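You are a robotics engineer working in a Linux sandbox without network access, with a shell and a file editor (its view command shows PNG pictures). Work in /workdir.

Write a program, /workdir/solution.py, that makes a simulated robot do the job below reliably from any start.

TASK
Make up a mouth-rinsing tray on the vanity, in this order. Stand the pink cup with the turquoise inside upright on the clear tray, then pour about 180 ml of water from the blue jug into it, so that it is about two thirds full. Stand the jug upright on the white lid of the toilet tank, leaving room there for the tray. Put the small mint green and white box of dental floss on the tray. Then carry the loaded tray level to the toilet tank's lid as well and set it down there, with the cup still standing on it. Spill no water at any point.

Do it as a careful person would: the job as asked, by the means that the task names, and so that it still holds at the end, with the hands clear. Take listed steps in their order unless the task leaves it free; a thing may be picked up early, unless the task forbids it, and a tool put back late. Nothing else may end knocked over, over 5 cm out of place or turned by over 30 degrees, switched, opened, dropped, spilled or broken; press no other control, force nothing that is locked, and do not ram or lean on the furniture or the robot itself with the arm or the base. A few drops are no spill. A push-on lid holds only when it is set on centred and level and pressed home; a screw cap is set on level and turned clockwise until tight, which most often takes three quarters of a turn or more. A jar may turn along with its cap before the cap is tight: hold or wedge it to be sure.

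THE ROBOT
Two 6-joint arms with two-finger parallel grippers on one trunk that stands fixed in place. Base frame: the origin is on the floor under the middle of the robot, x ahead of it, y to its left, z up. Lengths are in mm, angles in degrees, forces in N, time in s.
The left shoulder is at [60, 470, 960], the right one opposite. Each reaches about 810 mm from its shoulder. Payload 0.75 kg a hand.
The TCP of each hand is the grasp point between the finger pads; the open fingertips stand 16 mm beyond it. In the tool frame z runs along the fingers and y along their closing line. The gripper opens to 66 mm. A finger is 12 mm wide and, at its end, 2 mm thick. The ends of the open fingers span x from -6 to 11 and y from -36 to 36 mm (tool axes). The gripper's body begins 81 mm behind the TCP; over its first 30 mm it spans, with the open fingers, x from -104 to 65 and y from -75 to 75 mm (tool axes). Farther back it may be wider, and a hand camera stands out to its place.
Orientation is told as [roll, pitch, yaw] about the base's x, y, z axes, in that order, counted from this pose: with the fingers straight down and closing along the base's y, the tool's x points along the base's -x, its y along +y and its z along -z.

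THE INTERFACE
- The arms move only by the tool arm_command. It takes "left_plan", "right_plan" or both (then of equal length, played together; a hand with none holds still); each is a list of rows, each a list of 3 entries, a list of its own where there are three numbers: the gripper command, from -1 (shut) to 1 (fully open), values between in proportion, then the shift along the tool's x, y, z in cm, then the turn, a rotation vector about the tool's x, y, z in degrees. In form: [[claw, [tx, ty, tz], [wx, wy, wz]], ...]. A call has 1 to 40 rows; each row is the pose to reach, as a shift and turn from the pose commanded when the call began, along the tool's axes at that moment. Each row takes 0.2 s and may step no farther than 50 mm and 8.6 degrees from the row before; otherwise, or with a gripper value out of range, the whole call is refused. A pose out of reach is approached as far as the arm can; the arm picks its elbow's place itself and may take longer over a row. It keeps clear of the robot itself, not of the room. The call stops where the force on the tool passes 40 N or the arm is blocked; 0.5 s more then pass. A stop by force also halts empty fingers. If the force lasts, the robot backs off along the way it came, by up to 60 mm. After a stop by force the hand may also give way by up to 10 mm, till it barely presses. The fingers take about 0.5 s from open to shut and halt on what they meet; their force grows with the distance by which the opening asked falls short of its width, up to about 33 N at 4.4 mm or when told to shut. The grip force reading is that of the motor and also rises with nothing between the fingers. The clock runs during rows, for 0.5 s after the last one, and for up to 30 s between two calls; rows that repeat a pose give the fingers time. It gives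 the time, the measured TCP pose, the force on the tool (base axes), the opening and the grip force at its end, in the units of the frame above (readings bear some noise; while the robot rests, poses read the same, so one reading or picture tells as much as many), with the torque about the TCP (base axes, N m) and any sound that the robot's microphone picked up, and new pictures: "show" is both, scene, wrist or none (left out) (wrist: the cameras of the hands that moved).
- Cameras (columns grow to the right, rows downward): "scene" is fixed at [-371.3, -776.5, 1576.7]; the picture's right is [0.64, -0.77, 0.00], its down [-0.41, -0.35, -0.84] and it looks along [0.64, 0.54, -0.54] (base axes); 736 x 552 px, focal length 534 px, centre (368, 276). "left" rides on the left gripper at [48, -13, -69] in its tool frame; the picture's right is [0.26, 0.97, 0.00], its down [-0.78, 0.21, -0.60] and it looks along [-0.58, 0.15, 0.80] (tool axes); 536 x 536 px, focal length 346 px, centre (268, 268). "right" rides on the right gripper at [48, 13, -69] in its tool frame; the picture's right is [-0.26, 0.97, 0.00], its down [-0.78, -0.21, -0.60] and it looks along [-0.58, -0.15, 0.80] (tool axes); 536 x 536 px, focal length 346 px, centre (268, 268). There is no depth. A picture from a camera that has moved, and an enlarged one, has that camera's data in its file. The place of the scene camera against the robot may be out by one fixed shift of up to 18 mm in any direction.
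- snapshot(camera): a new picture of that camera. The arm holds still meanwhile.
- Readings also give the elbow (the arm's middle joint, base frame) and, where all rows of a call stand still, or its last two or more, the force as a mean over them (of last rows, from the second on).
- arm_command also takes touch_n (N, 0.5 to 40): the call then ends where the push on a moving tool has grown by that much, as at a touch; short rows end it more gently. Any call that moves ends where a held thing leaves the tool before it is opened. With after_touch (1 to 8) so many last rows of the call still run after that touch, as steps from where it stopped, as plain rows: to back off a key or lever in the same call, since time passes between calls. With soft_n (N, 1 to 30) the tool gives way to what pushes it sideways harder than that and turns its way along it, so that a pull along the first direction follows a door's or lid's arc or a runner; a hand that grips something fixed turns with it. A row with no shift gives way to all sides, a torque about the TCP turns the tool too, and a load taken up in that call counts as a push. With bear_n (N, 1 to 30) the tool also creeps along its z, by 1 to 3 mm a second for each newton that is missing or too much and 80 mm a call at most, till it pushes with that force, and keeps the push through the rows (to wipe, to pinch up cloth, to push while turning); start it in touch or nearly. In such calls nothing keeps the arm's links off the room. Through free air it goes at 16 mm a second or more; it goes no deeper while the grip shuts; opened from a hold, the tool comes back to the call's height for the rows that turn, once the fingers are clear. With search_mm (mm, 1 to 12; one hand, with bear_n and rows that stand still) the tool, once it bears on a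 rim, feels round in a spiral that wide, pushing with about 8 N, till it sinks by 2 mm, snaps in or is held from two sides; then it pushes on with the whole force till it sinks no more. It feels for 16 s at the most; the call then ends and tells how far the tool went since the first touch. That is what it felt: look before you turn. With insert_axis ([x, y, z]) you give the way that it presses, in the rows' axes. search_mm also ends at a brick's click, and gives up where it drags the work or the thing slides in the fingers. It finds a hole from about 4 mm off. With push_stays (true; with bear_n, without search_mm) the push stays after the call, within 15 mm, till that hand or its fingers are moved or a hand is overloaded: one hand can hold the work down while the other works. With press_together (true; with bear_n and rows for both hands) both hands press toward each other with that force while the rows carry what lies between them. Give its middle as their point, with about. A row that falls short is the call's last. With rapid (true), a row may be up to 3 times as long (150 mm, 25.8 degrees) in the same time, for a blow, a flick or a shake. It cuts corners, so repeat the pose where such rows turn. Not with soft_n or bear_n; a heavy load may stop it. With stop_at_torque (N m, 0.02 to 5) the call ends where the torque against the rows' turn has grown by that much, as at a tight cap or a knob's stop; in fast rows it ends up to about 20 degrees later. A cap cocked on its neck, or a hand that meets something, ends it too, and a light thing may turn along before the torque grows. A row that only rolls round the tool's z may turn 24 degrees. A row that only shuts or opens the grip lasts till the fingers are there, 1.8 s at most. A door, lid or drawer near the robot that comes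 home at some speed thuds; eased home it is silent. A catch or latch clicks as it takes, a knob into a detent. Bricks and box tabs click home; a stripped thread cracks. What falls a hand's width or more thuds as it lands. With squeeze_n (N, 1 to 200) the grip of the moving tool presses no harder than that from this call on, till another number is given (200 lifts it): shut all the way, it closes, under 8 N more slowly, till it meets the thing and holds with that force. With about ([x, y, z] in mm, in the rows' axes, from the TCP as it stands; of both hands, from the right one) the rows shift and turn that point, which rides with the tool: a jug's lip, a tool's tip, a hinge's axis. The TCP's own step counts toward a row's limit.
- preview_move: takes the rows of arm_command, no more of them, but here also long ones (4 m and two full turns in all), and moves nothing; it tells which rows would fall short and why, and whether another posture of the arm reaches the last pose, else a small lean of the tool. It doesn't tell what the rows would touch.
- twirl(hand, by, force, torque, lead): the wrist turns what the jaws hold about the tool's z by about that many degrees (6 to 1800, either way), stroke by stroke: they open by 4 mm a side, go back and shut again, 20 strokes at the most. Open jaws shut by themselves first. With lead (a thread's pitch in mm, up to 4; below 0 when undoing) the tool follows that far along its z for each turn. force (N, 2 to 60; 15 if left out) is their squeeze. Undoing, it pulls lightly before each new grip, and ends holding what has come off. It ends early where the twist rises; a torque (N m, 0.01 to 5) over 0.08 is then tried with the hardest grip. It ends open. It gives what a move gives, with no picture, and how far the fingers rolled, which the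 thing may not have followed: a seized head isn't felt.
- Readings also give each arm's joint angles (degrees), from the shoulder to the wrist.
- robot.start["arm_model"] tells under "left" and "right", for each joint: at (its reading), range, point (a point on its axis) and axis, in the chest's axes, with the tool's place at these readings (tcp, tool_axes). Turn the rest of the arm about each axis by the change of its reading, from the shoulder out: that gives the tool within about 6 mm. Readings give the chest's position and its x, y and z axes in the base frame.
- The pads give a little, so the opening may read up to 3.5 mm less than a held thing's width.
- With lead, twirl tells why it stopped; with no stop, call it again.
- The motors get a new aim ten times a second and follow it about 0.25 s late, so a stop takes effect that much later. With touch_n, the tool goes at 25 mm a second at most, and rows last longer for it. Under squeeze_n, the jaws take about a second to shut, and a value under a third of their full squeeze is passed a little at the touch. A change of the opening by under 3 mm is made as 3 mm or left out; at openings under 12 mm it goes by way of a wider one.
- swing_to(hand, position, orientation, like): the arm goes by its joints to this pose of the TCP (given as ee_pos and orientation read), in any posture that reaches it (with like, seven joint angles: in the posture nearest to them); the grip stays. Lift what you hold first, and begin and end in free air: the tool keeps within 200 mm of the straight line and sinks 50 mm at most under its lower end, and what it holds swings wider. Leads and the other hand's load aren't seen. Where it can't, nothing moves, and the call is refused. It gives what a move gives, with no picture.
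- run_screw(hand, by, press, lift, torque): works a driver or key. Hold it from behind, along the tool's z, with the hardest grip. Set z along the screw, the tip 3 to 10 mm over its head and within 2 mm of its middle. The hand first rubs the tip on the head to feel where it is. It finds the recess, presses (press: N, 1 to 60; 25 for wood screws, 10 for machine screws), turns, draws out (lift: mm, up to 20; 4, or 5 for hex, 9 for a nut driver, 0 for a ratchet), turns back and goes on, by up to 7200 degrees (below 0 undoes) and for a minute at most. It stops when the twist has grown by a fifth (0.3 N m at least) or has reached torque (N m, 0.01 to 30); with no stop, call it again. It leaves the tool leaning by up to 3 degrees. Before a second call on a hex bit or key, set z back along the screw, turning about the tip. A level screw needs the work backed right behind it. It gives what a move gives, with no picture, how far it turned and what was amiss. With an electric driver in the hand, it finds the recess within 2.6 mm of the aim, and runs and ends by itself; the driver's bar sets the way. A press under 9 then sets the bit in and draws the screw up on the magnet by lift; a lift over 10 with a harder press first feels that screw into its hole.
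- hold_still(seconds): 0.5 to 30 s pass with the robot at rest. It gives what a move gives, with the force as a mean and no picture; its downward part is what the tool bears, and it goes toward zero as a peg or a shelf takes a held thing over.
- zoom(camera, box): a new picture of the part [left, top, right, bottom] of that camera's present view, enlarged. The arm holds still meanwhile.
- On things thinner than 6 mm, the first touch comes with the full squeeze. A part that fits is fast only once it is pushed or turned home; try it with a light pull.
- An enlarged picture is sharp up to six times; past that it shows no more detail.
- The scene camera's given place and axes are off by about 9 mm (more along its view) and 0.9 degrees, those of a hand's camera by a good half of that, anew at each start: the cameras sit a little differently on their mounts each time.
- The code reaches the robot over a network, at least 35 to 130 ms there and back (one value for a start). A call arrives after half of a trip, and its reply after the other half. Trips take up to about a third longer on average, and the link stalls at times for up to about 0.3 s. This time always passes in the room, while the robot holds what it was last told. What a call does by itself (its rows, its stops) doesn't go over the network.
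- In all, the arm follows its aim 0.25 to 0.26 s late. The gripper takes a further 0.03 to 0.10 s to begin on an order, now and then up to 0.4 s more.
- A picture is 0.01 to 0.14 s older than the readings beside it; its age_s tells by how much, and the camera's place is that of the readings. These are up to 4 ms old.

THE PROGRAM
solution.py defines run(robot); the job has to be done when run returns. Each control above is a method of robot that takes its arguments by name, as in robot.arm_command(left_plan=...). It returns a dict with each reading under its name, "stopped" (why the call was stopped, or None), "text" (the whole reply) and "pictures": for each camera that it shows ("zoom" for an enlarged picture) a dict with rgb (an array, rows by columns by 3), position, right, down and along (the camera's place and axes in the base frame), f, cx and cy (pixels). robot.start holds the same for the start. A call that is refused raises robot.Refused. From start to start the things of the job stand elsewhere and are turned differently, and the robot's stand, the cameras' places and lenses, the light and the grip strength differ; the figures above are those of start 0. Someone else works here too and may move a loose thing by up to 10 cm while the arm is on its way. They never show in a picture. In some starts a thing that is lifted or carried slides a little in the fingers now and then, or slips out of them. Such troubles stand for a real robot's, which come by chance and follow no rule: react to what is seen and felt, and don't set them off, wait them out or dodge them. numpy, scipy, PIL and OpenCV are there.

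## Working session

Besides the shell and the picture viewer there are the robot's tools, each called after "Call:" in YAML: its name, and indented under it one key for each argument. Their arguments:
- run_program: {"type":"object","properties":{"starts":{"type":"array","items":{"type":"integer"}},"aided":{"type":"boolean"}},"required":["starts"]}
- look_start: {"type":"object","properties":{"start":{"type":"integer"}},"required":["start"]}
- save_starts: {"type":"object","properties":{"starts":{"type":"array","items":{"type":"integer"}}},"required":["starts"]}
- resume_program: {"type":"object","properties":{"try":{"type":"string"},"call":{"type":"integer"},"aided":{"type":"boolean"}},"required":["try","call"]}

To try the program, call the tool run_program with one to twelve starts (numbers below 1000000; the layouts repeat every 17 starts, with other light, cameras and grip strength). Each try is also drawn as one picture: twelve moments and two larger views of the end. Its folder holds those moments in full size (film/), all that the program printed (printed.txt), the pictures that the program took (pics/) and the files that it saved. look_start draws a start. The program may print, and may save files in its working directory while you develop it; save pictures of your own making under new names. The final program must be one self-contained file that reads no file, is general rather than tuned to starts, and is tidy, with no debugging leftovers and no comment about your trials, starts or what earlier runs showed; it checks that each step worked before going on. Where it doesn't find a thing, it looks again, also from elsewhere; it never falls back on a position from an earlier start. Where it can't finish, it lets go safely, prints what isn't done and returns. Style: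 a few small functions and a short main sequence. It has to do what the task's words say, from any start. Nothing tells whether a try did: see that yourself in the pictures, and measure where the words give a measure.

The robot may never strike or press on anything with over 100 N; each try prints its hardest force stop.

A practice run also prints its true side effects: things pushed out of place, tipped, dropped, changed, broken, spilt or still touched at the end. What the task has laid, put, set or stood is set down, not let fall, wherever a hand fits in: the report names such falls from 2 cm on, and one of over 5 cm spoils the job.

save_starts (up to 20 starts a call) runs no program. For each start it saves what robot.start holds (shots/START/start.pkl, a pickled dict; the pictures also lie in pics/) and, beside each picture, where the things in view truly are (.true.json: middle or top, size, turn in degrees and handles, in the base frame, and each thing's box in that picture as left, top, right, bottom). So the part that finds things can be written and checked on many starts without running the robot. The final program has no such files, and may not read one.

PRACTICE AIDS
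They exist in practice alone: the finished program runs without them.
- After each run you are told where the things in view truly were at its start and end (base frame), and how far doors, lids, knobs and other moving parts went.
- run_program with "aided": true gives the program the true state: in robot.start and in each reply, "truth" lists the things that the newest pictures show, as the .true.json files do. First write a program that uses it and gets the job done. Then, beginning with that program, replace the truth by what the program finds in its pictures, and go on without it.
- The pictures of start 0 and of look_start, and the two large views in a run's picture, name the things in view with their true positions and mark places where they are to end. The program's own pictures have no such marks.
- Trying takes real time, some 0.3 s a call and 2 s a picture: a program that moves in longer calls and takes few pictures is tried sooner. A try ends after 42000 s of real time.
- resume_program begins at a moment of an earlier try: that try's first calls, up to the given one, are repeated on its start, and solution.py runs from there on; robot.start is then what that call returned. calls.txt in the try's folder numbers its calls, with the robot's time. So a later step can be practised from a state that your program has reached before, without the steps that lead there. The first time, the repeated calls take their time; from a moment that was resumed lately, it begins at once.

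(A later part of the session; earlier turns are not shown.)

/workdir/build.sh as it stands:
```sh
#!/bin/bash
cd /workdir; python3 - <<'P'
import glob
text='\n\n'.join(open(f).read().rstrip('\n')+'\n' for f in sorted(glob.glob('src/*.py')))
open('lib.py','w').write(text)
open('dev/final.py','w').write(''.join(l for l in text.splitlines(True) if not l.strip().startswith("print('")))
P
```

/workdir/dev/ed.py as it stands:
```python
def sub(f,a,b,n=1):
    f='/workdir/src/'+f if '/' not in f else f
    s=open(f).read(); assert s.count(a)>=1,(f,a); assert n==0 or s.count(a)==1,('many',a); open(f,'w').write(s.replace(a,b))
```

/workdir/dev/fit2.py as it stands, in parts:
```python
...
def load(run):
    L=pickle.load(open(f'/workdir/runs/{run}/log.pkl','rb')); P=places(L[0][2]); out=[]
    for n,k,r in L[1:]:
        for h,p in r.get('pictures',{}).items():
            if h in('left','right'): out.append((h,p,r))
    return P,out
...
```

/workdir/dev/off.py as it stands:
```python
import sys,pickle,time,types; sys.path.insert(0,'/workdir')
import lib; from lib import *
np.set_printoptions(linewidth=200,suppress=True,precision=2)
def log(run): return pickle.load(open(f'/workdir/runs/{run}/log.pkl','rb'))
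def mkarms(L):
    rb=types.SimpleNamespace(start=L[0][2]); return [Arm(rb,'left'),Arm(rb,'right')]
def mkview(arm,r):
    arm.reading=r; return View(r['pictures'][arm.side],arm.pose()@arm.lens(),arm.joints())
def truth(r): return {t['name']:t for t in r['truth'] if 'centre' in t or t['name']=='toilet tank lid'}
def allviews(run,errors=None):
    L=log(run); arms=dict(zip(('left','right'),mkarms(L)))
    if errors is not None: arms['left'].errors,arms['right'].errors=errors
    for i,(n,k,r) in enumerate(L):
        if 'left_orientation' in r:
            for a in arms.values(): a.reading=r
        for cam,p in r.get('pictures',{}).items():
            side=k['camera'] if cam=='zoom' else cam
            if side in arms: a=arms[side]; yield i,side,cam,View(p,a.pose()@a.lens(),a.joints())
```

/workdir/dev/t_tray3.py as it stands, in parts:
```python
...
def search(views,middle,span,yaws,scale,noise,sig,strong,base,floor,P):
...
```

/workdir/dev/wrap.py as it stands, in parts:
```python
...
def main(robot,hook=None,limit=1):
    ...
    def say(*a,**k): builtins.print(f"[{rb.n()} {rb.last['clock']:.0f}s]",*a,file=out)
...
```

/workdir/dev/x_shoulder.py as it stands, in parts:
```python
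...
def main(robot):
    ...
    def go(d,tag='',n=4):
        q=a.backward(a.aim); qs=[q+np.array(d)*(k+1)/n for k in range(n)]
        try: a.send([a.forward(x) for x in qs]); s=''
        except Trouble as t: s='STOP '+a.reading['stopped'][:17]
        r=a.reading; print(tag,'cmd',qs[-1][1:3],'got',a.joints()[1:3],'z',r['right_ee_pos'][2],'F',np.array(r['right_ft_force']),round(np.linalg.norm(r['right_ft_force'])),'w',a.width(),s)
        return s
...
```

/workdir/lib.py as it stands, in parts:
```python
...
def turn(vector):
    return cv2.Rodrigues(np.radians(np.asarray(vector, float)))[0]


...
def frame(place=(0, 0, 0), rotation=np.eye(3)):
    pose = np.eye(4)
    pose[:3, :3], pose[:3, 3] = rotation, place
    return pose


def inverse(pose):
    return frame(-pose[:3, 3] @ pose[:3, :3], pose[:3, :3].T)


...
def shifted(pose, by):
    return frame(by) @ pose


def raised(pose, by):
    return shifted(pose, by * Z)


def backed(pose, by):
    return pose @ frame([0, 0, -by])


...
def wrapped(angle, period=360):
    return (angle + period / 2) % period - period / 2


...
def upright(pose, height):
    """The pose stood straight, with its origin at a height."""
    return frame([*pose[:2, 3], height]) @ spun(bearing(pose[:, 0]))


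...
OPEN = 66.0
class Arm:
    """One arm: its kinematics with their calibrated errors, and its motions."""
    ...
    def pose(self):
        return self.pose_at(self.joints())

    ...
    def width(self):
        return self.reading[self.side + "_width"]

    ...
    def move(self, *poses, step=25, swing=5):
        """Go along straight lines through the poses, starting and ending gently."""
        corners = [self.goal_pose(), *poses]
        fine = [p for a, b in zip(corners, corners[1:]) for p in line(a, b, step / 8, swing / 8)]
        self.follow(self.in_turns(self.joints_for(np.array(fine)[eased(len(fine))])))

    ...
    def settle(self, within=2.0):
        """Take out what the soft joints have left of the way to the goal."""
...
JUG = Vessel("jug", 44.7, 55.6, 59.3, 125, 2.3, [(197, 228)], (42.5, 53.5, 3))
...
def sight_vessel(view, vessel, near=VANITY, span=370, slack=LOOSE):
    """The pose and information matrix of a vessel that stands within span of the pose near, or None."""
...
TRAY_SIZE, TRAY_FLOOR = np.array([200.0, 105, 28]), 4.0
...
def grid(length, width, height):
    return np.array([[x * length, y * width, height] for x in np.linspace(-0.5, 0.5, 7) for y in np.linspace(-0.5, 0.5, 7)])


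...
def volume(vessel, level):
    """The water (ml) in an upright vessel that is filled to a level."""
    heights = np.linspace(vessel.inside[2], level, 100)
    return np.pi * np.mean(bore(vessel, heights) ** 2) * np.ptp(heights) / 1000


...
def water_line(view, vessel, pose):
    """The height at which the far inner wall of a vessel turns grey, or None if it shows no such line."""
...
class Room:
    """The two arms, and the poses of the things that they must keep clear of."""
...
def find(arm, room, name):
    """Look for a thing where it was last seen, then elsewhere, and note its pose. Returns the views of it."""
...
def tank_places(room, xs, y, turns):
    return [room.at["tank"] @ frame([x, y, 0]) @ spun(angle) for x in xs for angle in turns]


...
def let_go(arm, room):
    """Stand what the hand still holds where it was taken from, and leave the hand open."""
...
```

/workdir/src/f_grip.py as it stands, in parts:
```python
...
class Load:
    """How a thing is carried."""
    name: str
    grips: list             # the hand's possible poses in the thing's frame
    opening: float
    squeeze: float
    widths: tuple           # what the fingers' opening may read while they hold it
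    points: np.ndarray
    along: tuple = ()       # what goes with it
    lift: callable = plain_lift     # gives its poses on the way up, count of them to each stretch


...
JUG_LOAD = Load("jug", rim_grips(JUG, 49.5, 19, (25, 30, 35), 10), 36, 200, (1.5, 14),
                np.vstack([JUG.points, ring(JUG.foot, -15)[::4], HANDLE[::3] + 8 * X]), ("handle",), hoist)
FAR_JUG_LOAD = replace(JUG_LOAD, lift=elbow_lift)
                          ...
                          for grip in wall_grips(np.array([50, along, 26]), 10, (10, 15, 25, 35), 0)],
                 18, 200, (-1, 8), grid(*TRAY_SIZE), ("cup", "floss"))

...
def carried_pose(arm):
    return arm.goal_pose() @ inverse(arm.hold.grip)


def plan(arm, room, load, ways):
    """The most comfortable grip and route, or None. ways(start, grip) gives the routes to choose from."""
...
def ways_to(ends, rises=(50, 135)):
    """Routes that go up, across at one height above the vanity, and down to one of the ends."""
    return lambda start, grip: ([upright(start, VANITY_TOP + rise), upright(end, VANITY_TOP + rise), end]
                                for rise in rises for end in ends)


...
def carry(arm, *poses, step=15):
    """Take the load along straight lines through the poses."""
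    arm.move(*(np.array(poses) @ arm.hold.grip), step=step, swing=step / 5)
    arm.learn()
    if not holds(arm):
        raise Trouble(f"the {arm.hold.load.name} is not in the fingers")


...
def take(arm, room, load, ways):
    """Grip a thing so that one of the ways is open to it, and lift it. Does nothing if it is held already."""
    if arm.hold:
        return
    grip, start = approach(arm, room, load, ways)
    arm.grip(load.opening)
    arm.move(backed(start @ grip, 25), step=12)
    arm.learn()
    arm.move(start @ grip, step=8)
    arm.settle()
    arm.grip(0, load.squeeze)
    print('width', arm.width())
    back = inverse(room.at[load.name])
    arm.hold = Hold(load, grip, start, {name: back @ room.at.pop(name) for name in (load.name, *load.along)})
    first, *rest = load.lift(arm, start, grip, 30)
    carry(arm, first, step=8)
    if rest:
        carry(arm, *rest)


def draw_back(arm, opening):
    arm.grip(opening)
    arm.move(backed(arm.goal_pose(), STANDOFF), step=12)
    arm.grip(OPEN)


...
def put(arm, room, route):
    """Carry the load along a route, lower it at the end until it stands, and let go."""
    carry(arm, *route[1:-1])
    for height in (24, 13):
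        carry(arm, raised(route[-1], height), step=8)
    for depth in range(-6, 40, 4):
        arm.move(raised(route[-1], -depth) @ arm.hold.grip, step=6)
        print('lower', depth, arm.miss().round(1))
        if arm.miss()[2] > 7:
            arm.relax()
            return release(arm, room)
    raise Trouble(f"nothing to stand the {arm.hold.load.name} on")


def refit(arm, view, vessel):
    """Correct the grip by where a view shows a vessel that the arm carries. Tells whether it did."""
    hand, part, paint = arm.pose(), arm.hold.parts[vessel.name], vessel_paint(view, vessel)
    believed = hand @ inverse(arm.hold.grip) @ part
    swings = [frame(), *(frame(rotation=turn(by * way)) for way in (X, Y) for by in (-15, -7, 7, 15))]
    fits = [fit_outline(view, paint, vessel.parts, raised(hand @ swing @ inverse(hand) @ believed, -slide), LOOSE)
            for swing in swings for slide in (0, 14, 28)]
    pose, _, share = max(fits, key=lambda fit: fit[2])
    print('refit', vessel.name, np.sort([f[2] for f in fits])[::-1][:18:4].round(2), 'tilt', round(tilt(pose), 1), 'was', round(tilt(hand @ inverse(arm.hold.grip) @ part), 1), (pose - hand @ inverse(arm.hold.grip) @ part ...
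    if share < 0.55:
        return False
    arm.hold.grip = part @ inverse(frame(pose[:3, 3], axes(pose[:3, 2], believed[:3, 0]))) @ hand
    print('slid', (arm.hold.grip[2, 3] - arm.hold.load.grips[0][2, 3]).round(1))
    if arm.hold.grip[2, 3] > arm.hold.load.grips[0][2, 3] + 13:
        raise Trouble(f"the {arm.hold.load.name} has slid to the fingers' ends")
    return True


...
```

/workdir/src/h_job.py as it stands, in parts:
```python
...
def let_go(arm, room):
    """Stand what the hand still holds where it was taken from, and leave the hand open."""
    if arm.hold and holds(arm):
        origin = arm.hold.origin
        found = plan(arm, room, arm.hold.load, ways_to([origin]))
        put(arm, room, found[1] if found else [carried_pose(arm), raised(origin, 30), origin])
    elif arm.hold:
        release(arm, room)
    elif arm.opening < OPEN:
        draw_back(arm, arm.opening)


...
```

```bash
cd /workdir && cat > dev/t_bal.py <<'P'
from off import *
import re
for run in sys.argv[1:]:
    N=open(f'/workdir/runs/{run}/notes.txt').read().splitlines()
    E=pickle.load(open(f'/workdir/runs/{run}/extra.pkl','rb'))['errors']
    ev=[(int(re.match(r'\[(\d+)',l)[1]),[float(v) for v in re.search(r'note jug \[(.*?)\]',l)[1].split()]) for l in N if 'note jug' in l and 'err' in l]
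    V=[(i,v) for i,s,c,v in allviews(run,E) if s=='right']
    out=[]
    for i,p in ev:
        vs=[v for j,v in V if i-9<=j<=i]
        if i<45: continue
        ls=[]
        for v in vs:
            f=sight_vessel(v,JUG,frame(p),20)
            lib.print=lambda *a:None
            if f: h=water_line(v,JUG,f[0]); ls.append(None if h is None else round(volume(JUG,h)))
        out.append((i,ls))
    print(run,out[:1],out[-1:],[l.split('water')[1][:6] for l in N if '] water' in l])
P
cd dev && python3 t_bal.py 027_start{29,34,35,37,38,40,43,44} 026_start28; grep -A16 'STEP fill_cup' ../runs/027_start38/notes.txt | grep -E 'refit|approach' | cut -c1-140;  grep -E 'refit jug' ../runs/027_start38/notes.txt | cut -c1-140 | tail -11
```

```text
027_start29 [(98, [357, 355, 355])] [(184, [None, None, 188])] [' 174.1']
027_start34 [(88, [357, 361, 362])] [(144, [None, None, 196])] [' 169.8']
027_start35 [(93, [357, 346, 357])] [(146, [None, 183, 183])] [' 182.8']
027_start37 [(96, [None, 355, 359, 357])] [(154, [193, 194, 201])] [' 172.4']
027_start38 [(92, [355, 355, 357])] [(165, [None, 201, 199])] [' 127.6', ' 170.7']
027_start40 [(93, [357, 357, 350])] [(150, [181, 185, 185])] [' 181.0']
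027_start43 [(93, [355, 357, 357])] [(152, [None, 185, 185])] [' 184.5']
027_start44 [(92, [357, 359, 357])] [(147, [185, 181, 181])] [' 181.9']
026_start28 [(90, [353, 357, 352])] [(169, [176, 172, 173])] [' 154.7', ' 189.8']
[94 294s] approach jug 35.32865620299896 [-1.1 -0.1  0. ]
[103 327s] refit jug [1.  1.  1.  1.  0.5] tilt 0.5 was 1.0 [5.8 0.6 3.4] w 6.7
[109 345s] refit jug [1. 1. 1. 1. 1.] tilt 1.0 was 0.7 [-2.9  1.6 -3.7] w 6.4
[111 349s] refit jug [0.9 0.9 0.9 0.9 0.9] tilt 28.2 was 27.7 [-0.2  1.1  0.9] w 6.4
[113 352s] refit jug [0.9 0.9 0.9 0.9 0.9] tilt 40.1 was 40.3 [ 0.4  0.1 -0.1] w 6.4
[115 354s] refit jug [0.9 0.9 0.9 0.9 0.9] tilt 46.1 was 46.6 [ 0.9  0.9 -0.3] w 6.4
[132 381s] refit jug [1. 1. 1. 1. 1.] tilt 2.4 was 0.3 [0.5 5.5 0.4] w 5.6
[134 386s] refit jug [0.9 0.9 0.9 0.9 0.9] tilt 36.2 was 36.4 [1.1 9.7 0.3] w 4.8
[136 390s] refit jug [0.9 0.9 0.9 0.9 0.9] tilt 47.7 was 49.5 [ 2.7  2.3 -1. ] w 4.8
[138 393s] refit jug [0.9 0.9 0.9 0.9 0.9] tilt 54.7 was 55.0 [ 0.5 -0.2 -0.2] w 4.8
[140 395s] refit jug [0.9 0.9 0.9 0.9 0.9] tilt 54.8 was 54.5 [-0.3  0.   0.3] w 4.8
[146 408s] refit jug [1. 1. 1. 1. 1.] tilt 1.3 was 0.1 [-2.7  1.2  1.1] w 4.5
[109 345s] refit jug [1. 1. 1. 1. 1.] tilt 1.0 was 0.7 [-2.9  1.6 -3.7] w 6.4
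[111 349s] refit jug [0.9 0.9 0.9 0.9 0.9] tilt 28.2 was 27.7 [-0.2  1.1  0.9] w 6.4
[113 352s] refit jug [0.9 0.9 0.9 0.9 0.9] tilt 40.1 was 40.3 [ 0.4  0.1 -0.1] w 6.4
[115 354s] refit jug [0.9 0.9 0.9 0.9 0.9] tilt 46.1 was 46.6 [ 0.9  0.9 -0.3] w 6.4
[117 356s] refit jug [0.9 0.9 0.9 0.9 0.4] tilt 46.2 was 46.4 [ 0.1  0.2 -0.1] w 6.2
[132 381s] refit jug [1. 1. 1. 1. 1.] tilt 2.4 was 0.3 [0.5 5.5 0.4] w 5.6
[134 386s] refit jug [0.9 0.9 0.9 0.9 0.9] tilt 36.2 was 36.4 [1.1 9.7 0.3] w 4.8
[136 390s] refit jug [0.9 0.9 0.9 0.9 0.9] tilt 47.7 was 49.5 [ 2.7  2.3 -1. ] w 4.8
[138 393s] refit jug [0.9 0.9 0.9 0.9 0.9] tilt 54.7 was 55.0 [ 0.5 -0.2 -0.2] w 4.8
[140 395s] refit jug [0.9 0.9 0.9 0.9 0.9] tilt 54.8 was 54.5 [-0.3  0.   0.3] w 4.8
[146 408s] refit jug [1. 1. 1. 1. 1.] tilt 1.3 was 0.1 [-2.7  1.2  1.1] w 4.5
```

```bash
cd /workdir && python3 - <<'P'
import sys; sys.path.insert(0,'dev')
from ed import sub
sub('f_grip.py','''    along: tuple = ()       # what goes with it
''','''    along: tuple = ()       # what goes with it
    slide: float = 0.0      # how far it may be seen to have slid down in the fingers
''')
sub('f_grip.py','''("handle",), hoist)''','''("handle",), 13, hoist)''')
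sub('f_grip.py','''18, 200, (-1, 8), grid(*TRAY_SIZE), ("cup", "floss"))''','''18, 200, (0.8, 8), grid(*TRAY_SIZE), ("cup", "floss"), 2)''')
sub('f_grip.py','''grips[0][2, 3] + 13:''','''grips[0][2, 3] + arm.hold.load.slide:''')
sub('f_grip.py','''    for height in (24, 13):
''','''    for height in np.minimum((24, 13), route[-2][2, 3] - route[-1][2, 3]):
''')
sub('h_job.py','''        origin = arm.hold.origin
        found = plan(arm, room, arm.hold.load, ways_to([origin]))
        put(arm, room, found[1] if found else [carried_pose(arm), raised(origin, 30), origin])
''','''        here, origin = carried_pose(arm), arm.hold.origin
        found = np.linalg.norm(here[:3, 3] - origin[:3, 3]) > 45 and plan(arm, room, arm.hold.load, ways_to([origin]))
        put(arm, room, found[1] if found else [here, upright(origin, here[2, 3]), origin])
''')
P
./build.sh; grep -n 'carry_tray' runs/027_start44/notes.txt; sed -n 176,181p runs/027_start44/calls.txt | cut -c1-150; ls dev/state | grep ck_44
```

```text
71:[178 536s] STEP carry_tray real 2798s
176 532.2 s arm_command
177 536.1 s arm_command
178 536.2 s snapshot
179 544.9 s arm_command
180 547.0 s arm_command
181 551.2 s arm_command
ck_44_0.0.pkl
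ck_44_164.1.pkl
ck_44_261.8.pkl
ck_44_385.1.pkl
ck_44_446.4.pkl
ck_44_536.1.pkl
ck_44_597.9.pkl
ck_44_617.3.pkl
ck_44_87.7.pkl
```

```bash
cd /workdir && python3 - <<'P'
import sys; sys.path.insert(0,'dev')
from ed import sub
sub('h_job.py','''        found = np.linalg.norm(here[:3, 3] - origin[:3, 3]) > 45 and plan(arm, room, arm.hold.load, ways_to([origin]))
        put(arm, room, found[1] if found else [here, upright(origin, here[2, 3]), origin])
''','''        is_far = np.linalg.norm(here[:3, 3] - origin[:3, 3]) > 45
        found = is_far and plan(arm, room, arm.hold.load, ways_to([origin]))
        top = max(here[2, 3], origin[2, 3] + 40 * is_far)
        put(arm, room, found[1] if found else [here, upright(here, top), upright(origin, top), origin])
''')
P
./build.sh
```

```text
(no output)
```

Call:
resume_program:
  try: "027_start44"
  call: 177
  aided: true

```text
start 44: the program crashed; ended at 850 s after 106 calls; force stops 0; side effects: pink cup tipped; dental floss box on the floor; spilled 164 ml or g; paper wad was pushed out of place; clear tray was dropped, not set down; something was spilt; picture: runs/028_start44/film.png
truly, at the start (base frame, mm): rinsing cup middle [293.0, 114.0, 825.0], turned -97.0 degrees; clear tray top [333.0, -51.0, 783.0], turned -1.0 degrees; bath jug middle [518.0, -24.0, 843.0], turned 97.0 degrees; toilet tank lid top [676.0, -493.0, 720.0], turned -90.0 degrees; dental floss box middle [253.0, 254.0, 798.0], turned -14.0 degrees; clear tray middle [333.0, -51.0, 794.0], turned -1.0 degrees; floss box lid middle [253.0, 254.0, 822.0], turned to -0.0 degrees (shut 0.0, open 140.0); argan oil bottle cap middle [666.0, -108.0, 941.0], turned -90.0 degrees; aloe gel bottle cap middle [702.0,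 -119.0, 967.0], turned -90.0 degrees; tea tree oil bottle cap middle [670.0, -64.0, 924.0], turned -90.0 degrees; argan oil bottle middle [666.0, -108.0, 872.0], turned -90.0 degrees; nail remover bottle cap middle [656.0, -19.0, 906.0], turned -90.0 degrees; micellar water bottle cap middle [735.0, -94.0, 975.0], turned -90.0 degrees; serum bottle cap middle [687.0, -22.0, 947.0], turned -90.0 degrees; aloe gel bottle middle [702.0, -119.0, 880.0], turned -90.0 degrees; tea tree oil bottle middle [670.0, -64.0, 856.0], turned -90.0 degrees
truly, at the end (base frame, mm): rinsing cup middle [478.0, -292.0, 32.0], turned -22.0 degrees; bath jug middle [657.0, -634.0, 782.0], turned 49.0 degrees; toilet tank lid top [676.0, -493.0, 720.0], turned -90.0 degrees; dental floss box middle [633.0, -309.0, 9.0], turned 83.0 degrees; clear tray middle [385.0, -159.0, 84.0], turned 180.0 degrees; nail remover bottle cap middle [656.0, -19.0, 906.0], turned -90.0 degrees; argan oil bottle cap middle [666.0, -108.0, 941.0], turned -90.0 degrees; tea tree oil bottle cap middle [670.0, -64.0, 924.0], turned -90.0 degrees; serum bottle cap middle [687.0, -22.0, 947.0], turned -90.0 degrees; nail remover bottle middle [656.0, -19.0, 847.0], turned -90.0 degrees; aloe gel bottle cap middle [702.0, -119.0, 967.0], turned -90.0 degrees; tea tree oil bottle middle [670.0, -64.0, 856.0], turned -90.0 degrees; argan oil bottle middle [666.0, -108.0, 872.0], turned -90.0 degrees; face wash tube middle [663.0, 42.0, 869.0], turned -98.0 degrees; serum bottle middle [687.0, -22.0, 870.0], turned -90.0 degrees; hair oil bottle cap middle [733.0, -40.0, 999.0], turned -105.0 degrees
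truly, parts that move: floss box lid turns from 0 (shut) to 140 (open) degrees: -0 at the start, -0 to -0 on the way, -0 at the end; body mist can button slides from 0 (shut) to 3 (open) mm: -0 at the start, -0 to -0 on the way, -0 at the end; basin cold tap turns from 0 (shut) to 80 (open) degrees: 0 at the start, 0 to 0 on the way, 0 at the end; soap dispenser pump slides from 0 (shut) to 14 (open) mm: -0 at the start, -0 to -0 on the way, -0 at the end; pop-up drain rod slides from 0 (shut) to 30 (open) mm: -0 at the start, -0 to -0 on the way, -0 at the end; basin stopper slides from 0 (shut) to 10 (open) mm: 0 at the start, 0 to 0 on the way, 0 at the end; flush lever turns from 0 (shut) to 35 (open) degrees: -0 at the start, -0 to -0 on the way, -0 at the end
STOP stopped in row 7 (right hand): the held thing left the tool; the commanded pose is now the measured one
STOP stopped in row 14 (right hand): the held thing left the tool; the commanded pose is now the measured one
[18 590s] Trouble: the right arm was stopped: stopped in row 7 (right hand): the held thing left the tool; the commanded pose is now the measured one
[70 750s] Trouble: the right arm was stopped: stopped in row 14 (right hand): the held thing left the tool; the commanded pose is now the measured one
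[106 850s] Trouble: the tray is not to be seen
Traceback (most recent call last):
  File "solution.py", line 3, in run
    def run(robot): wrap.main(robot,limit=3)
                    ~~~~~~~~~^^^^^^^^^^^^^^^
  File "/workdir/dev/wrap.py", line 45, in main
    try: lib.run(rb)
         ~~~~~~~^^^^
  File "/workdir/runs/028_start44/lib.py", line 1454, in run
    in_order = attempt(robot, undone(room)[0][0] if in_order else recover, room)
  File "/workdir/dev/wrap.py", line 37, in tried
    if fails[0]>=limit: raise SystemError('dev limit')
                        ^^^^^^^^^^^^^^^^^^^^^^^^^^^^^^
SystemError: dev limit
```

```bash
cd /workdir && grep -v score runs/028_start44/notes.txt | cut -c1-130 | head -40; python3 - <<'P'
import pickle,numpy as np
L=pickle.load(open(f'runs/028_start44/log.pkl','rb'))
for i in [*range(15,22),*range(55,72)]:
    n,k,r=L[i]
    if n!='arm_command': continue
    t=[(t['name'][:7],t['centre'],t.get('tilt')) for t in r.get('truth',[]) if t['name'] in('clear tray','rinsing cup') and 'centre' in t]
    s='right' if 'right_plan' in k else 'left'
    print(i,r['clock'],s[0],len(k[s+'_plan']),r['right_ee_pos'],r['right_width'],r['right_grip_force'],(r['stopped'] or '')[:20],t)
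P
```

```text
[0 536s] STEP carry_tray real 0s
[6 560s] note cup [369.3 -49.2 780. ] 40 err [-0.7 -0.2 -4. ] yaw -81 tilt 0
[11 574s] note tray [332.2 -52.8 780. ] 0 err [-0.8 -1.8  0. ] yaw 1 tilt 0
[13 580s] approach tray 14.106044260566364 [-0.1 -0.2  0. ]
[17 588s] width 2.2
[18 590s] Trouble: the right arm was stopped: stopped in row 7 (right hand): the held thing left the tool; the commanded pose is n
[18 590s] STEP recover real 142s
[26 609s] note tray [332.5 -49.3 780. ] -3 err [-0.5 -2.3  0. ] yaw 0 tilt 0
[32 634s] note cup [369.  -44.9 780. ] 40 err [-1.   1.1 -4. ] yaw -80 tilt 0
[37 650s] note floss [271.1 -49.2 780. ] 68 err [ 0.1 -0.2 -4. ] yaw 0 tilt 0
[45 676s] note jug [ 649.8 -648.2  720. ] 50 err [6.6 1.7 0. ] yaw 1 tilt 0
[45 676s] STEP carry_tray real 3366s
[50 695s] note cup [369.8 -46.  780. ] 40 err [-0.2 -0.  -4. ] yaw -80 tilt 0
[55 712s] note tray [333.3 -49.3 780. ] -3 err [ 0.3 -2.3  0. ] yaw 0 tilt 0
[57 721s] approach tray 14.106044260566364 [-0.8 -0.4  0. ]
[61 729s] width 2.2
[64 736s] refit cup [1. 1. 1. 1. 1.] tilt 0.6 was 0.8 [1.2 2.4 8.6] w 2.2
[64 736s] slid -8.4
[67 740s] refit cup [1. 1. 1. 1. 1.] tilt 0.7 was 0.3 [-1.3 -1.5 -3.8] w 2.2
[67 740s] slid -5.0
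[70 750s] Trouble: the right arm was stopped: stopped in row 14 (right hand): the held thing left the tool; the commanded pose is 
[70 750s] STEP recover real 4574s
[106 850s] Trouble: the tray is not to be seen
[106 850s] Traceback (most recent call last):
  File "/workdir/dev/wrap.py", line 45, in main
    try: lib.run(rb)
         ~~~~~~~^^^^
  File "/workdir/runs/028_start44/lib.py", line 1454, in run
    in_order = attempt(robot, undone(room)[0][0] if in_order else recover, room)
  File "/workdir/dev/wrap.py", line 37, in tried
    if fails[0]>=limit: raise SystemError('dev limit')
                        ^^^^^^^^^^^^^^^^^^^^^^^^^^^^^^
SystemError: dev limit

15 583.8 r 8 [323.1, -119.0, 829.6] 17.9 0.1  [('rinsing', [370.0, -49.0, 829.0], 0), ('clear t', [333.0, -51.0, 794.0], 0)]
16 585.8 r 7 [331.2, -114.0, 807.1] 17.9 0.1  [('rinsing', [370.0, -49.0, 829.0], 0), ('clear t', [333.0, -51.0, 794.0], 0)]
17 587.6 r 5 [332.2, -113.9, 806.9] 2.2 32.6  [('rinsing', [370.0, -49.0, 829.0], 0), ('clear t', [333.0, -52.0, 794.0], 0)]
18 589.9 r 10 [329.4, -113.3, 835.2] 0.0 25.5 stopped in row 7 (ri [('rinsing', [370.0, -46.0, 829.0], 0), ('clear t', [333.0, -47.0, 794.0], 0)]
19 591.6 r 5 [330.5, -113.3, 835.5] 17.9 0.0  [('rinsing', [370.0, -46.0, 829.0], 0), ('clear t', [333.0, -47.0, 794.0], 0)]
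20 594.2 r 10 [316.2, -122.4, 900.7] 17.9 0.2  [('rinsing', [370.0, -46.0, 829.0], 0), ('clear t', [333.0, -47.0, 794.0], 0)]
21 595.9 r 5 [315.9, -121.4, 902.8] 65.8 0.1  [('rinsing', [370.0, -46.0, 829.0], 0), ('clear t', [333.0, -47.0, 794.0], 0)]
56 721.2 r 39 [313.5, -118.6, 878.2] 65.8 0.1  [('rinsing', [370.0, -46.0, 829.0], 0), ('clear t', [333.0, -47.0, 794.0], 0)]
58 723.3 r 5 [314.5, -118.2, 878.2] 17.6 0.1  [('rinsing', [370.0, -46.0, 829.0], 0), ('clear t', [333.0, -47.0, 794.0], 0)]
59 725.5 r 8 [323.1, -112.5, 830.9] 17.6 0.0  [('rinsing', [370.0, -46.0, 829.0], 0), ('clear t', [333.0, -47.0, 794.0], 0)]
60 727.5 r 7 [328.4, -109.4, 805.9] 17.6 0.1  [('rinsing', [370.0, -46.0, 829.0], 0), ('clear t', [333.0, -47.0, 794.0], 0)]
61 729.2 r 5 [328.8, -108.8, 805.9] 2.2 33.1  [('rinsing', [370.0, -46.0, 830.0], 0), ('clear t', [334.0, -47.0, 794.0], 0)]
62 731.8 r 10 [326.2, -112.1, 837.4] 2.2 33.0  [('rinsing', [369.0, -50.0, 860.0], 0), ('clear t', [333.0, -52.0, 825.0], 0)]
63 736.1 l 17 [327.1, -110.9, 839.6] 2.2 33.5  [('rinsing', [370.0, -49.0, 863.0], 0), ('clear t', [334.0, -51.0, 828.0], 0)]
65 738.3 r 6 [327.1, -109.1, 831.9] 2.2 32.3  [('rinsing', [370.0, -47.0, 855.0], 0), ('clear t', [333.0, -49.0, 820.0], 0)]
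66 740.2 l 5 [327.2, -109.2, 831.1] 2.2 32.6  [('rinsing', [370.0, -47.0, 854.0], 0), ('clear t', [333.0, -49.0, 819.0], 0)]
68 741.8 r 3 [328.1, -107.0, 838.2] 2.2 33.1  [('rinsing', [370.0, -45.0, 863.0], 1), ('clear t', [334.0, -46.0, 827.0], 1)]
69 745.8 l 17 [327.6, -106.9, 839.1] 2.2 33.2  [('rinsing', [370.0, -45.0, 864.0], 1), ('clear t', [334.0, -46.0, 828.0], 1)]
70 749.6 r 34 [434.3, -242.4, 835.0] 0.0 25.8 stopped in row 14 (r [('rinsing', [479.0, -292.0, 32.0], 83), ('clear t', [380.0, -156.0, 84.0], 3)]
71 751.4 r 5 [434.4, -242.3, 835.1] 17.9 0.1  [('rinsing', [478.0, -292.0, 32.0], 83), ('clear t', [380.0, -156.0, 84.0], 3)]
```

```bash
cd /workdir && python3 - <<'P'
import sys; sys.path.insert(0,'dev')
from ed import sub
sub('f_grip.py','''    slide: float = 0.0      # how far it may be seen to have slid down in the fingers
''','''    deeper: float = 0.0     # how far the fingers go on from the grip, to end on the thing's floor
    slide: float = 0.0      # how far up from the grip they may be seen to have slid
''')
sub('f_grip.py','''("handle",), 13, hoist)''','''("handle",), slide=13, lift=hoist)''')
sub('f_grip.py','''("cup", "floss"), 2)''','''("cup", "floss"), deeper=7, slide=-2)''')
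sub('f_grip.py','''    arm.settle()
    arm.grip(0, load.squeeze)
''','''    arm.settle()
    if load.deeper:
        arm.move(backed(start @ grip, -load.deeper), step=4)
        grip = inverse(start) @ arm.pose()
    arm.grip(0, load.squeeze)
''')
P
./build.sh
cat > dev/h_shuttle.py <<'P'
import numpy as np
def hook(lib,rb,say):
    def rel(arm,tag):
        t=next((t for t in rb.last.get('truth',[]) if t['name']=='clear tray' and 'centre' in t),None)
        if t:
            P=arm.pose(); say('REL',tag,(lib.turn(-lib.wrapped(t['yaw'],180)*lib.Z)@(P[:3,3]-t['centre'])).round(0),'tray z',t['centre'][2]-794,'tilt',t['tilt'],'w',arm.width(),'F',rb.last['right_ft_force'])
    def run(robot):
        room=lib.Room(robot); right=room.right
        ways=lib.ways_to(lib.tank_places(room,(-10,-28),50,(90,270)),(35,))
        lib.find(right,room,'cup')
        send=lib.Arm.send
        def sent(arm,aims,**o):
            try: send(arm,aims,**o)
            finally:
                if arm is right and arm.opening<20: rel(arm,len(aims))
        lib.Arm.send=sent
        for k in range(3):
            try:
                lib.take(right,room,lib.TRAY_LOAD,ways)
                o=right.hold.origin
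                for j in range(6):
                    lib.carry(right,lib.shifted(o,[60,30,35]))
                    lib.carry(right,lib.shifted(o,[0,0,35]))
                lib.let_go(right,room)
            except lib.Trouble as e:
                say('Trouble',e); lib.let_go(right,room)
            lib.find(right,room,'cup'); lib.find(right,room,'tray')
    lib.run=run
P
cat > solution.py <<'P'
import sys; sys.path[:0]=['/workdir/dev']
import wrap,h_shuttle
def run(robot): wrap.main(robot,h_shuttle.hook,limit=3)
P
```

```text
(no output)
```

Call:
resume_program:
  try: "027_start44"
  call: 177
  aided: true

```text
start 44: the program ran to its end; ended at 790 s after 104 calls; force stops 1, the hardest at 40 N; side effects: clear tray was dropped, not set down; picture: runs/029_start44/film.png
truly, at the start (base frame, mm): rinsing cup middle [293.0, 114.0, 825.0], turned -97.0 degrees; clear tray top [333.0, -51.0, 783.0], turned -1.0 degrees; bath jug middle [518.0, -24.0, 843.0], turned 97.0 degrees; toilet tank lid top [676.0, -493.0, 720.0], turned -90.0 degrees; dental floss box middle [253.0, 254.0, 798.0], turned -14.0 degrees; clear tray middle [333.0, -51.0, 794.0], turned -1.0 degrees; floss box lid middle [253.0, 254.0, 822.0], turned to -0.0 degrees (shut 0.0, open 140.0); argan oil bottle cap middle [666.0, -108.0, 941.0], turned -90.0 degrees; aloe gel bottle cap middle [702.0, -119.0, 967.0], turned -90.0 degrees; tea tree oil bottle cap middle [670.0, -64.0, 924.0], turned -90.0 degrees; argan oil bottle middle [666.0, -108.0, 872.0], turned -90.0 degrees; nail remover bottle cap middle [656.0, -19.0, 906.0], turned -90.0 degrees; micellar water bottle cap middle [735.0, -94.0, 975.0], turned -90.0 degrees; serum bottle cap middle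 [687.0, -22.0, 947.0], turned -90.0 degrees; aloe gel bottle middle [702.0, -119.0, 880.0], turned -90.0 degrees; tea tree oil bottle middle [670.0, -64.0, 856.0], turned -90.0 degrees
truly, at the end (base frame, mm): rinsing cup middle [362.0, -47.0, 829.0], turned -69.0 degrees; clear tray top [327.0, -50.0, 783.0], turned -2.0 degrees; bath jug middle [657.0, -634.0, 782.0], turned 49.0 degrees; toilet tank lid top [676.0, -493.0, 720.0], turned -90.0 degrees; dental floss box middle [281.0, -58.0, 802.0], turned 65.0 degrees; clear tray middle [327.0, -50.0, 794.0], turned -2.0 degrees; floss box lid middle [281.0, -58.0, 826.0], turned to -0.0 degrees (shut 0.0, open 140.0); argan oil bottle cap middle [666.0, -108.0, 941.0], turned -90.0 degrees; tea tree oil bottle cap middle [670.0, -64.0, 924.0], turned -90.0 degrees; nail remover bottle cap middle [656.0, -19.0, 906.0], turned -90.0 degrees; argan oil bottle middle [666.0, -108.0, 872.0], turned -90.0 degrees; aloe gel bottle cap middle [702.0, -119.0, 967.0], turned -90.0 degrees; serum bottle cap middle [687.0, -22.0, 947.0], turned -90.0 degrees; nail remover bottle middle [656.0, -19.0, 847.0], turned -90.0 degrees; tea tree oil bottle middle [670.0, -64.0, 856.0], turned -90.0 degrees; aloe gel bottle middle [702.0, -119.0, 880.0], turned -90.0 degrees
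truly, parts that move: floss box lid turns from 0 (shut) to 140 (open) degrees: -0 at the start, -0 to -0 on the way, -0 at the end; body mist can button slides from 0 (shut) to 3 (open) mm: -0 at the start, -0 to -0 on the way, -0 at the end; basin cold tap turns from 0 (shut) to 80 (open) degrees: 0 at the start, 0 to 0 on the way, 0 at the end; soap dispenser pump slides from 0 (shut) to 14 (open) mm: -0 at the start, -0 to -0 on the way, -0 at the end; pop-up drain rod slides from 0 (shut) to 30 (open) mm: -0 at the start, -0 to -0 on the way, -0 at the end; basin stopper slides from 0 (shut) to 10 (open) mm: 0 at the start, 0 to 0 on the way, 0 at the end; flush lever turns from 0 (shut) to 35 (open) degrees: -0 at the start, -0 to -0 on the way, -0 at the end
STOP stopped in row 1 (right hand): the force on the tool passed its limit at 40 N (the readings are from after the stop); the commanded pose is now the measured one
[92 756s] Trouble the right arm was stopped: stopped in row 1 (right hand): the force on the tool passed its limit at 40 N (the readings are from after the stop); the commanded pose is now the measured one
```

```bash
cd /workdir && grep -v score runs/029_start44/notes.txt | cut -c1-150
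```

```text
[6 560s] note cup [369.2 -49.4 780. ] 40 err [-0.8 -0.4 -4. ] yaw -81 tilt 0
[8 569s] approach tray 14.106044260566364 [-0.1  0.1  0. ]
[9 571s] REL 5 [-18. -65.  83.] tray z 0.0 tilt 0 w 17.9 F [-6.9, -8.1, 1.6]
[10 573s] REL 8 [-10. -56.  37.] tray z 0.0 tilt 0 w 17.9 F [-6.1, -8.2, 3.2]
[11 575s] REL 7 [ -7. -52.  12.] tray z 0.0 tilt 0 w 17.9 F [-9.8, -11.2, 4.5]
[12 576s] REL 5 [ -6. -51.   5.] tray z 0.0 tilt 0 w 17.9 F [-10.6, -11.5, 6.0]
[13 578s] REL 5 [ -7. -51.   7.] tray z 0.0 tilt 0 w 2.2 F [-8.3, -10.3, 6.6]
[13 578s] width 2.2
[14 581s] REL 10 [ -5. -53.  22.] tray z 14.0 tilt 1 w 2.2 F [-1.2, -1.0, -15.6]
[15 583s] REL 9 [ -7. -52.  22.] tray z 13.0 tilt 1 w 2.2 F [-13.0, -15.0, -0.7]
[16 586s] REL 9 [ -6. -54.  20.] tray z 26.0 tilt 1 w 2.2 F [13.3, 15.3, -8.2]
[17 588s] REL 9 [ -6. -52.  22.] tray z 18.0 tilt 0 w 2.2 F [-14.0, -15.5, -1.3]
[18 590s] REL 9 [ -6. -53.  21.] tray z 20.0 tilt 0 w 2.2 F [13.3, 15.4, -9.0]
[19 593s] REL 9 [ -5. -52.  21.] tray z 16.0 tilt 0 w 2.2 F [-12.9, -15.2, -2.2]
[20 595s] REL 9 [ -6. -53.  21.] tray z 22.0 tilt 1 w 2.2 F [12.4, 14.0, -9.1]
[21 598s] REL 9 [ -6. -53.  22.] tray z 18.0 tilt 0 w 2.2 F [-13.5, -15.8, -1.1]
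[22 600s] REL 9 [ -6. -53.  21.] tray z 19.0 tilt 0 w 2.2 F [13.0, 15.6, -8.9]
[23 602s] REL 9 [ -5. -53.  22.] tray z 15.0 tilt 0 w 2.2 F [-14.4, -15.0, -0.6]
[24 605s] REL 9 [ -6. -54.  21.] tray z 22.0 tilt 0 w 2.2 F [13.0, 16.2, -9.0]
[25 607s] REL 9 [ -5. -52.  23.] tray z 14.0 tilt 5 w 2.2 F [-15.1, -15.0, -1.1]
[26 609s] REL 9 [ -6. -54.  22.] tray z 21.0 tilt 4 w 2.2 F [12.7, 15.4, -8.7]
[27 610s] REL 1 [ -5. -54.  22.] tray z 20.0 tilt 4 w 2.2 F [11.2, 14.2, -7.7]
[28 612s] REL 5 [ -5. -53.  22.] tray z 10.0 tilt 5 w 2.2 F [1.9, 3.3, 4.9]
[29 613s] REL 5 [ -5. -53.  21.] tray z 1.0 tilt 0 w 2.2 F [2.3, 2.0, 7.6]
[30 614s] REL 4 [ -6. -54.  21.] tray z 0.0 tilt 0 w 2.2 F [-1.6, -0.7, 20.7]
[30 614s] lower -6 [ 2.4  2.7 10.3]
[31 615s] REL 1 [ -6. -54.  21.] tray z 0.0 tilt 0 w 2.2 F [-0.3, 1.1, -3.1]
[32 617s] REL 5 [ -4. -54.  22.] tray z 0.0 tilt 0 w 18.2 F [2.8, 4.9, -3.6]
[33 620s] REL 10 [-17. -67.  91.] tray z 0.0 tilt 0 w 18.2 F [10.6, 13.0, -3.6]
[38 631s] note cup [369.6 -43.2 780. ] 40 err [-0.4 -0.2 -4. ] yaw -82 tilt 0
[43 646s] note tray [333.5 -49.1 780. ] -2 err [-0.5 -4.1  0. ] yaw -2 tilt 0
[46 657s] approach tray 14.106044260566364 [-0.3  0.1  0. ]
[47 659s] REL 5 [-14. -66.  83.] tray z 0.0 tilt 0 w 17.9 F [-7.1, -8.7, 2.4]
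[48 662s] REL 8 [ -7. -59.  37.] tray z 0.0 tilt 0 w 17.9 F [-7.4, -9.3, 2.9]
[49 664s] REL 7 [ -2. -55.  11.] tray z 0.0 tilt 0 w 17.9 F [-8.4, -12.1, 4.3]
[50 664s] REL 1 [ -3. -54.  11.] tray z 0.0 tilt 0 w 17.9 F [-8.3, -10.5, 4.2]
[51 666s] REL 5 [ -1. -53.   5.] tray z 0.0 tilt 0 w 17.9 F [-9.4, -12.4, 6.3]
[52 668s] REL 5 [ -1. -51.   7.] tray z 0.0 tilt 0 w 2.2 F [-8.4, -11.7, 5.0]
[52 668s] width 2.2
[53 670s] REL 10 [ -1. -51.   7.] tray z 30.0 tilt 1 w 2.2 F [-1.0, -0.9, -14.3]
[54 673s] REL 9 [ -1. -51.   7.] tray z 30.0 tilt 1 w 2.2 F [-13.1, -15.9, -1.4]
[55 675s] REL 9 [ -1. -51.   6.] tray z 40.0 tilt 1 w 2.2 F [13.7, 15.6, -8.5]
[56 677s] REL 9 [ -1. -50.   7.] tray z 28.0 tilt 1 w 2.2 F [-14.2, -14.6, -0.3]
[57 680s] REL 9 [ -2. -51.   5.] tray z 40.0 tilt 1 w 2.2 F [13.2, 14.8, -9.1]
[58 682s] REL 9 [ -1. -50.   7.] tray z 31.0 tilt 1 w 2.2 F [-14.0, -15.1, -1.2]
[59 684s] REL 9 [ -1. -51.   7.] tray z 36.0 tilt 3 w 2.2 F [12.7, 15.3, -8.9]
[60 687s] REL 9 [ -1. -50.   7.] tray z 31.0 tilt 4 w 2.2 F [-13.7, -16.2, -2.1]
[61 689s] REL 9 [ -2. -51.   6.] tray z 36.0 tilt 3 w 2.2 F [13.9, 15.4, -8.9]
[62 692s] REL 9 [ -1. -51.   8.] tray z 30.0 tilt 4 w 2.2 F [-14.5, -15.0, -1.0]
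[63 694s] REL 9 [ -2. -51.   6.] tray z 37.0 tilt 3 w 2.2 F [12.8, 15.3, -8.1]
[64 696s] REL 9 [ -1. -51.   8.] tray z 29.0 tilt 4 w 2.2 F [-15.1, -15.2, -0.9]
[65 699s] REL 9 [ -2. -51.   7.] tray z 37.0 tilt 3 w 2.2 F [12.9, 15.9, -8.7]
[66 699s] REL 1 [ -2. -51.   7.] tray z 34.0 tilt 3 w 2.2 F [12.1, 15.7, -8.7]
[67 701s] REL 5 [ -1. -51.   7.] tray z 23.0 tilt 3 w 2.2 F [-2.0, -2.3, 1.8]
[68 702s] REL 4 [ -1. -51.   7.] tray z 10.0 tilt 3 w 2.2 F [-1.2, -2.8, 3.1]
[69 704s] REL 4 [ -1. -51.   7.] tray z 6.0 tilt 3 w 2.2 F [2.6, 3.0, 4.1]
[69 704s] lower -6 [0.1 2.1 1.8]
[70 705s] REL 3 [ -2. -51.   6.] tray z 6.0 tilt 3 w 2.2 F [2.0, 2.7, 6.5]
[70 705s] lower -2 [0.6 3.1 5.2]
[71 706s] REL 3 [ -1. -51.   6.] tray z 3.0 tilt 2 w 2.2 F [1.7, 3.4, 8.6]
[71 706s] lower 2 [0.8 3.6 5.8]
[72 707s] REL 3 [ -1. -51.   6.] tray z 1.0 tilt 1 w 2.2 F [-1.8, -1.4, 10.9]
[72 707s] lower 6 [1.3 3.9 8. ]
[73 708s] REL 1 [ -1. -51.   6.] tray z 1.0 tilt 1 w 2.2 F [1.1, 2.7, -3.4]
[74 710s] REL 5 [ -1. -51.   8.] tray z 0.0 tilt 0 w 18.2 F [4.4, 5.9, -2.1]
[75 713s] REL 10 [-12. -64.  75.] tray z 0.0 tilt 0 w 18.2 F [10.7, 12.3, -5.7]
[81 728s] note cup [370.  -39.5 780. ] 40 err [-1.  -0.5 -4. ] yaw -83 tilt 0
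[85 742s] note tray [335.3 -42.9 780. ] 0 err [-0.7  0.1  0. ] yaw 1 tilt 0
[87 748s] approach tray 14.106044260566364 [ 0.4 -0.4  0. ]
[88 750s] REL 5 [-17. -63.  83.] tray z 0.0 tilt 0 w 17.9 F [-3.0, -3.7, 3.1]
[89 752s] REL 8 [-13. -57.  34.] tray z 0.0 tilt 0 w 17.9 F [-8.3, -10.4, 3.8]
[90 754s] REL 7 [ -6. -50.  13.] tray z 0.0 tilt 0 w 17.9 F [-7.8, -8.3, 4.7]
[91 755s] REL 5 [ -4. -48.   5.] tray z 0.0 tilt 0 w 17.9 F [-8.8, -9.9, 5.7]
[92 756s] REL 5 [ -5. -52.   6.] tray z 0.0 tilt 0 w 5.0 F [-4.7, -5.8, 0.0]
[92 756s] Trouble the right arm was stopped: stopped in row 1 (right hand): the force on the tool passed its limit at 40 N (the readings are from afte
[93 758s] REL 5 [ -6. -51.   7.] tray z 0.0 tilt 0 w 2.2 F [2.3, 2.4, 2.2]
[94 760s] REL 10 [ -4. -52.   6.] tray z 62.0 tilt 1 w 2.2 F [9.8, 11.3, -10.4]
[100 776s] note cup [361.2 -47.2 780. ] 40 err [-0.8 -0.2 -4. ] yaw -71 tilt 0
[104 790s] note tray [326.  -50.5 780. ] -1 err [-1.  -0.5  0. ] yaw 1 tilt 0
```

```bash
cd /workdir && python3 - <<'P'
import sys; sys.path.insert(0,'dev')
from ed import sub
sub('f_grip.py','''    if load.deeper:
        arm.move(''','''    if load.deeper:
        arm.grip(load.widths[1])
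        arm.move(''')
sub('f_grip.py','''slide=13, lift''','''slide=9, lift''')
sub('f_grip.py','''deeper=7, slide=-2''','''deeper=6, slide=-2''')
sub('h_job.py','''        draw_back(arm, arm.opening)
''','''        draw_back(arm, min(arm.width() + 16, OPEN))
''')
P
./build.sh
cat > solution.py <<'P'
import sys; sys.path[:0]=['/workdir/dev']
import wrap,h_rel
def run(robot): wrap.main(robot,h_rel.hook,limit=4)
P
cat > dev/h_rel.py <<'P'
def hook(lib,rb,say):
    def rel(arm,tag):
        t=next((t for t in rb.last.get('truth',[]) if t['name']=='clear tray' and 'centre' in t),None)
        if t:
            P=arm.pose(); say('REL',tag,(lib.turn(-lib.wrapped(t['yaw'],180)*lib.Z)@(P[:3,3]-t['centre'])).round(0),'tray z',t['centre'][2]-794,'tilt',t['tilt'],'w',arm.width(),'F',rb.last['right_ft_force'])
    send=lib.Arm.send
    def sent(arm,aims,**o):
        try: send(arm,aims,**o)
        finally:
            if arm.side=='right' and arm.opening<20 and (not arm.hold or arm.hold.load.name=='tray'): rel(arm,len(aims))
    lib.Arm.send=sent
P
```

```text
(no output)
```

Call:
resume_program:
  try: "027_start44"
  call: 177
  aided: true

```text
start 44: the program ran to its end; ended at 673 s after 49 calls; force stops 0; side effects: none; picture: runs/030_start44/film.png
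truly, at the start (base frame, mm): rinsing cup middle [293.0, 114.0, 825.0], turned -97.0 degrees; clear tray top [333.0, -51.0, 783.0], turned -1.0 degrees; bath jug middle [518.0, -24.0, 843.0], turned 97.0 degrees; toilet tank lid top [676.0, -493.0, 720.0], turned -90.0 degrees; dental floss box middle [253.0, 254.0, 798.0], turned -14.0 degrees; clear tray middle [333.0, -51.0, 794.0], turned -1.0 degrees; floss box lid middle [253.0, 254.0, 822.0], turned to -0.0 degrees (shut 0.0, open 140.0); argan oil bottle cap middle [666.0, -108.0, 941.0], turned -90.0 degrees; aloe gel bottle cap middle [702.0, -119.0, 967.0], turned -90.0 degrees; tea tree oil bottle cap middle [670.0, -64.0, 924.0], turned -90.0 degrees; argan oil bottle middle [666.0, -108.0, 872.0], turned -90.0 degrees; nail remover bottle cap middle [656.0, -19.0, 906.0], turned -90.0 degrees; micellar water bottle cap middle [735.0, -94.0, 975.0], turned -90.0 degrees; serum bottle cap middle [687.0, -22.0, 947.0], turned -90.0 degrees; aloe gel bottle middle [702.0, -119.0, 880.0], turned -90.0 degrees; tea tree oil bottle middle [670.0, -64.0, 856.0], turned -90.0 degrees
truly, at the end (base frame, mm): rinsing cup middle [651.0, -481.0, 769.0], turned -151.0 degrees; clear tray top [651.0, -444.0, 723.0], turned -93.0 degrees; bath jug middle [657.0, -634.0, 782.0], turned 49.0 degrees; toilet tank lid top [676.0, -493.0, 720.0], turned -90.0 degrees; dental floss box middle [649.0, -383.0, 742.0], turned -22.0 degrees; clear tray middle [651.0, -444.0, 734.0], turned -93.0 degrees
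truly, parts that move: floss box lid turns from 0 (shut) to 140 (open) degrees: -0 at the start, -0 to -0 on the way, -0 at the end; basin cold tap turns from 0 (shut) to 80 (open) degrees: 0 at the start, 0 to 0 on the way, 0 at the end; flush lever turns from 0 (shut) to 35 (open) degrees: -0 at the start, -0 to -0 on the way, -0 at the end; body mist can button slides from 0 (shut) to 3 (open) mm: -0 at the start, -0 to -0 on the way, -0 at the end
[49 674s] Done, with 182 ml in the cup.
```

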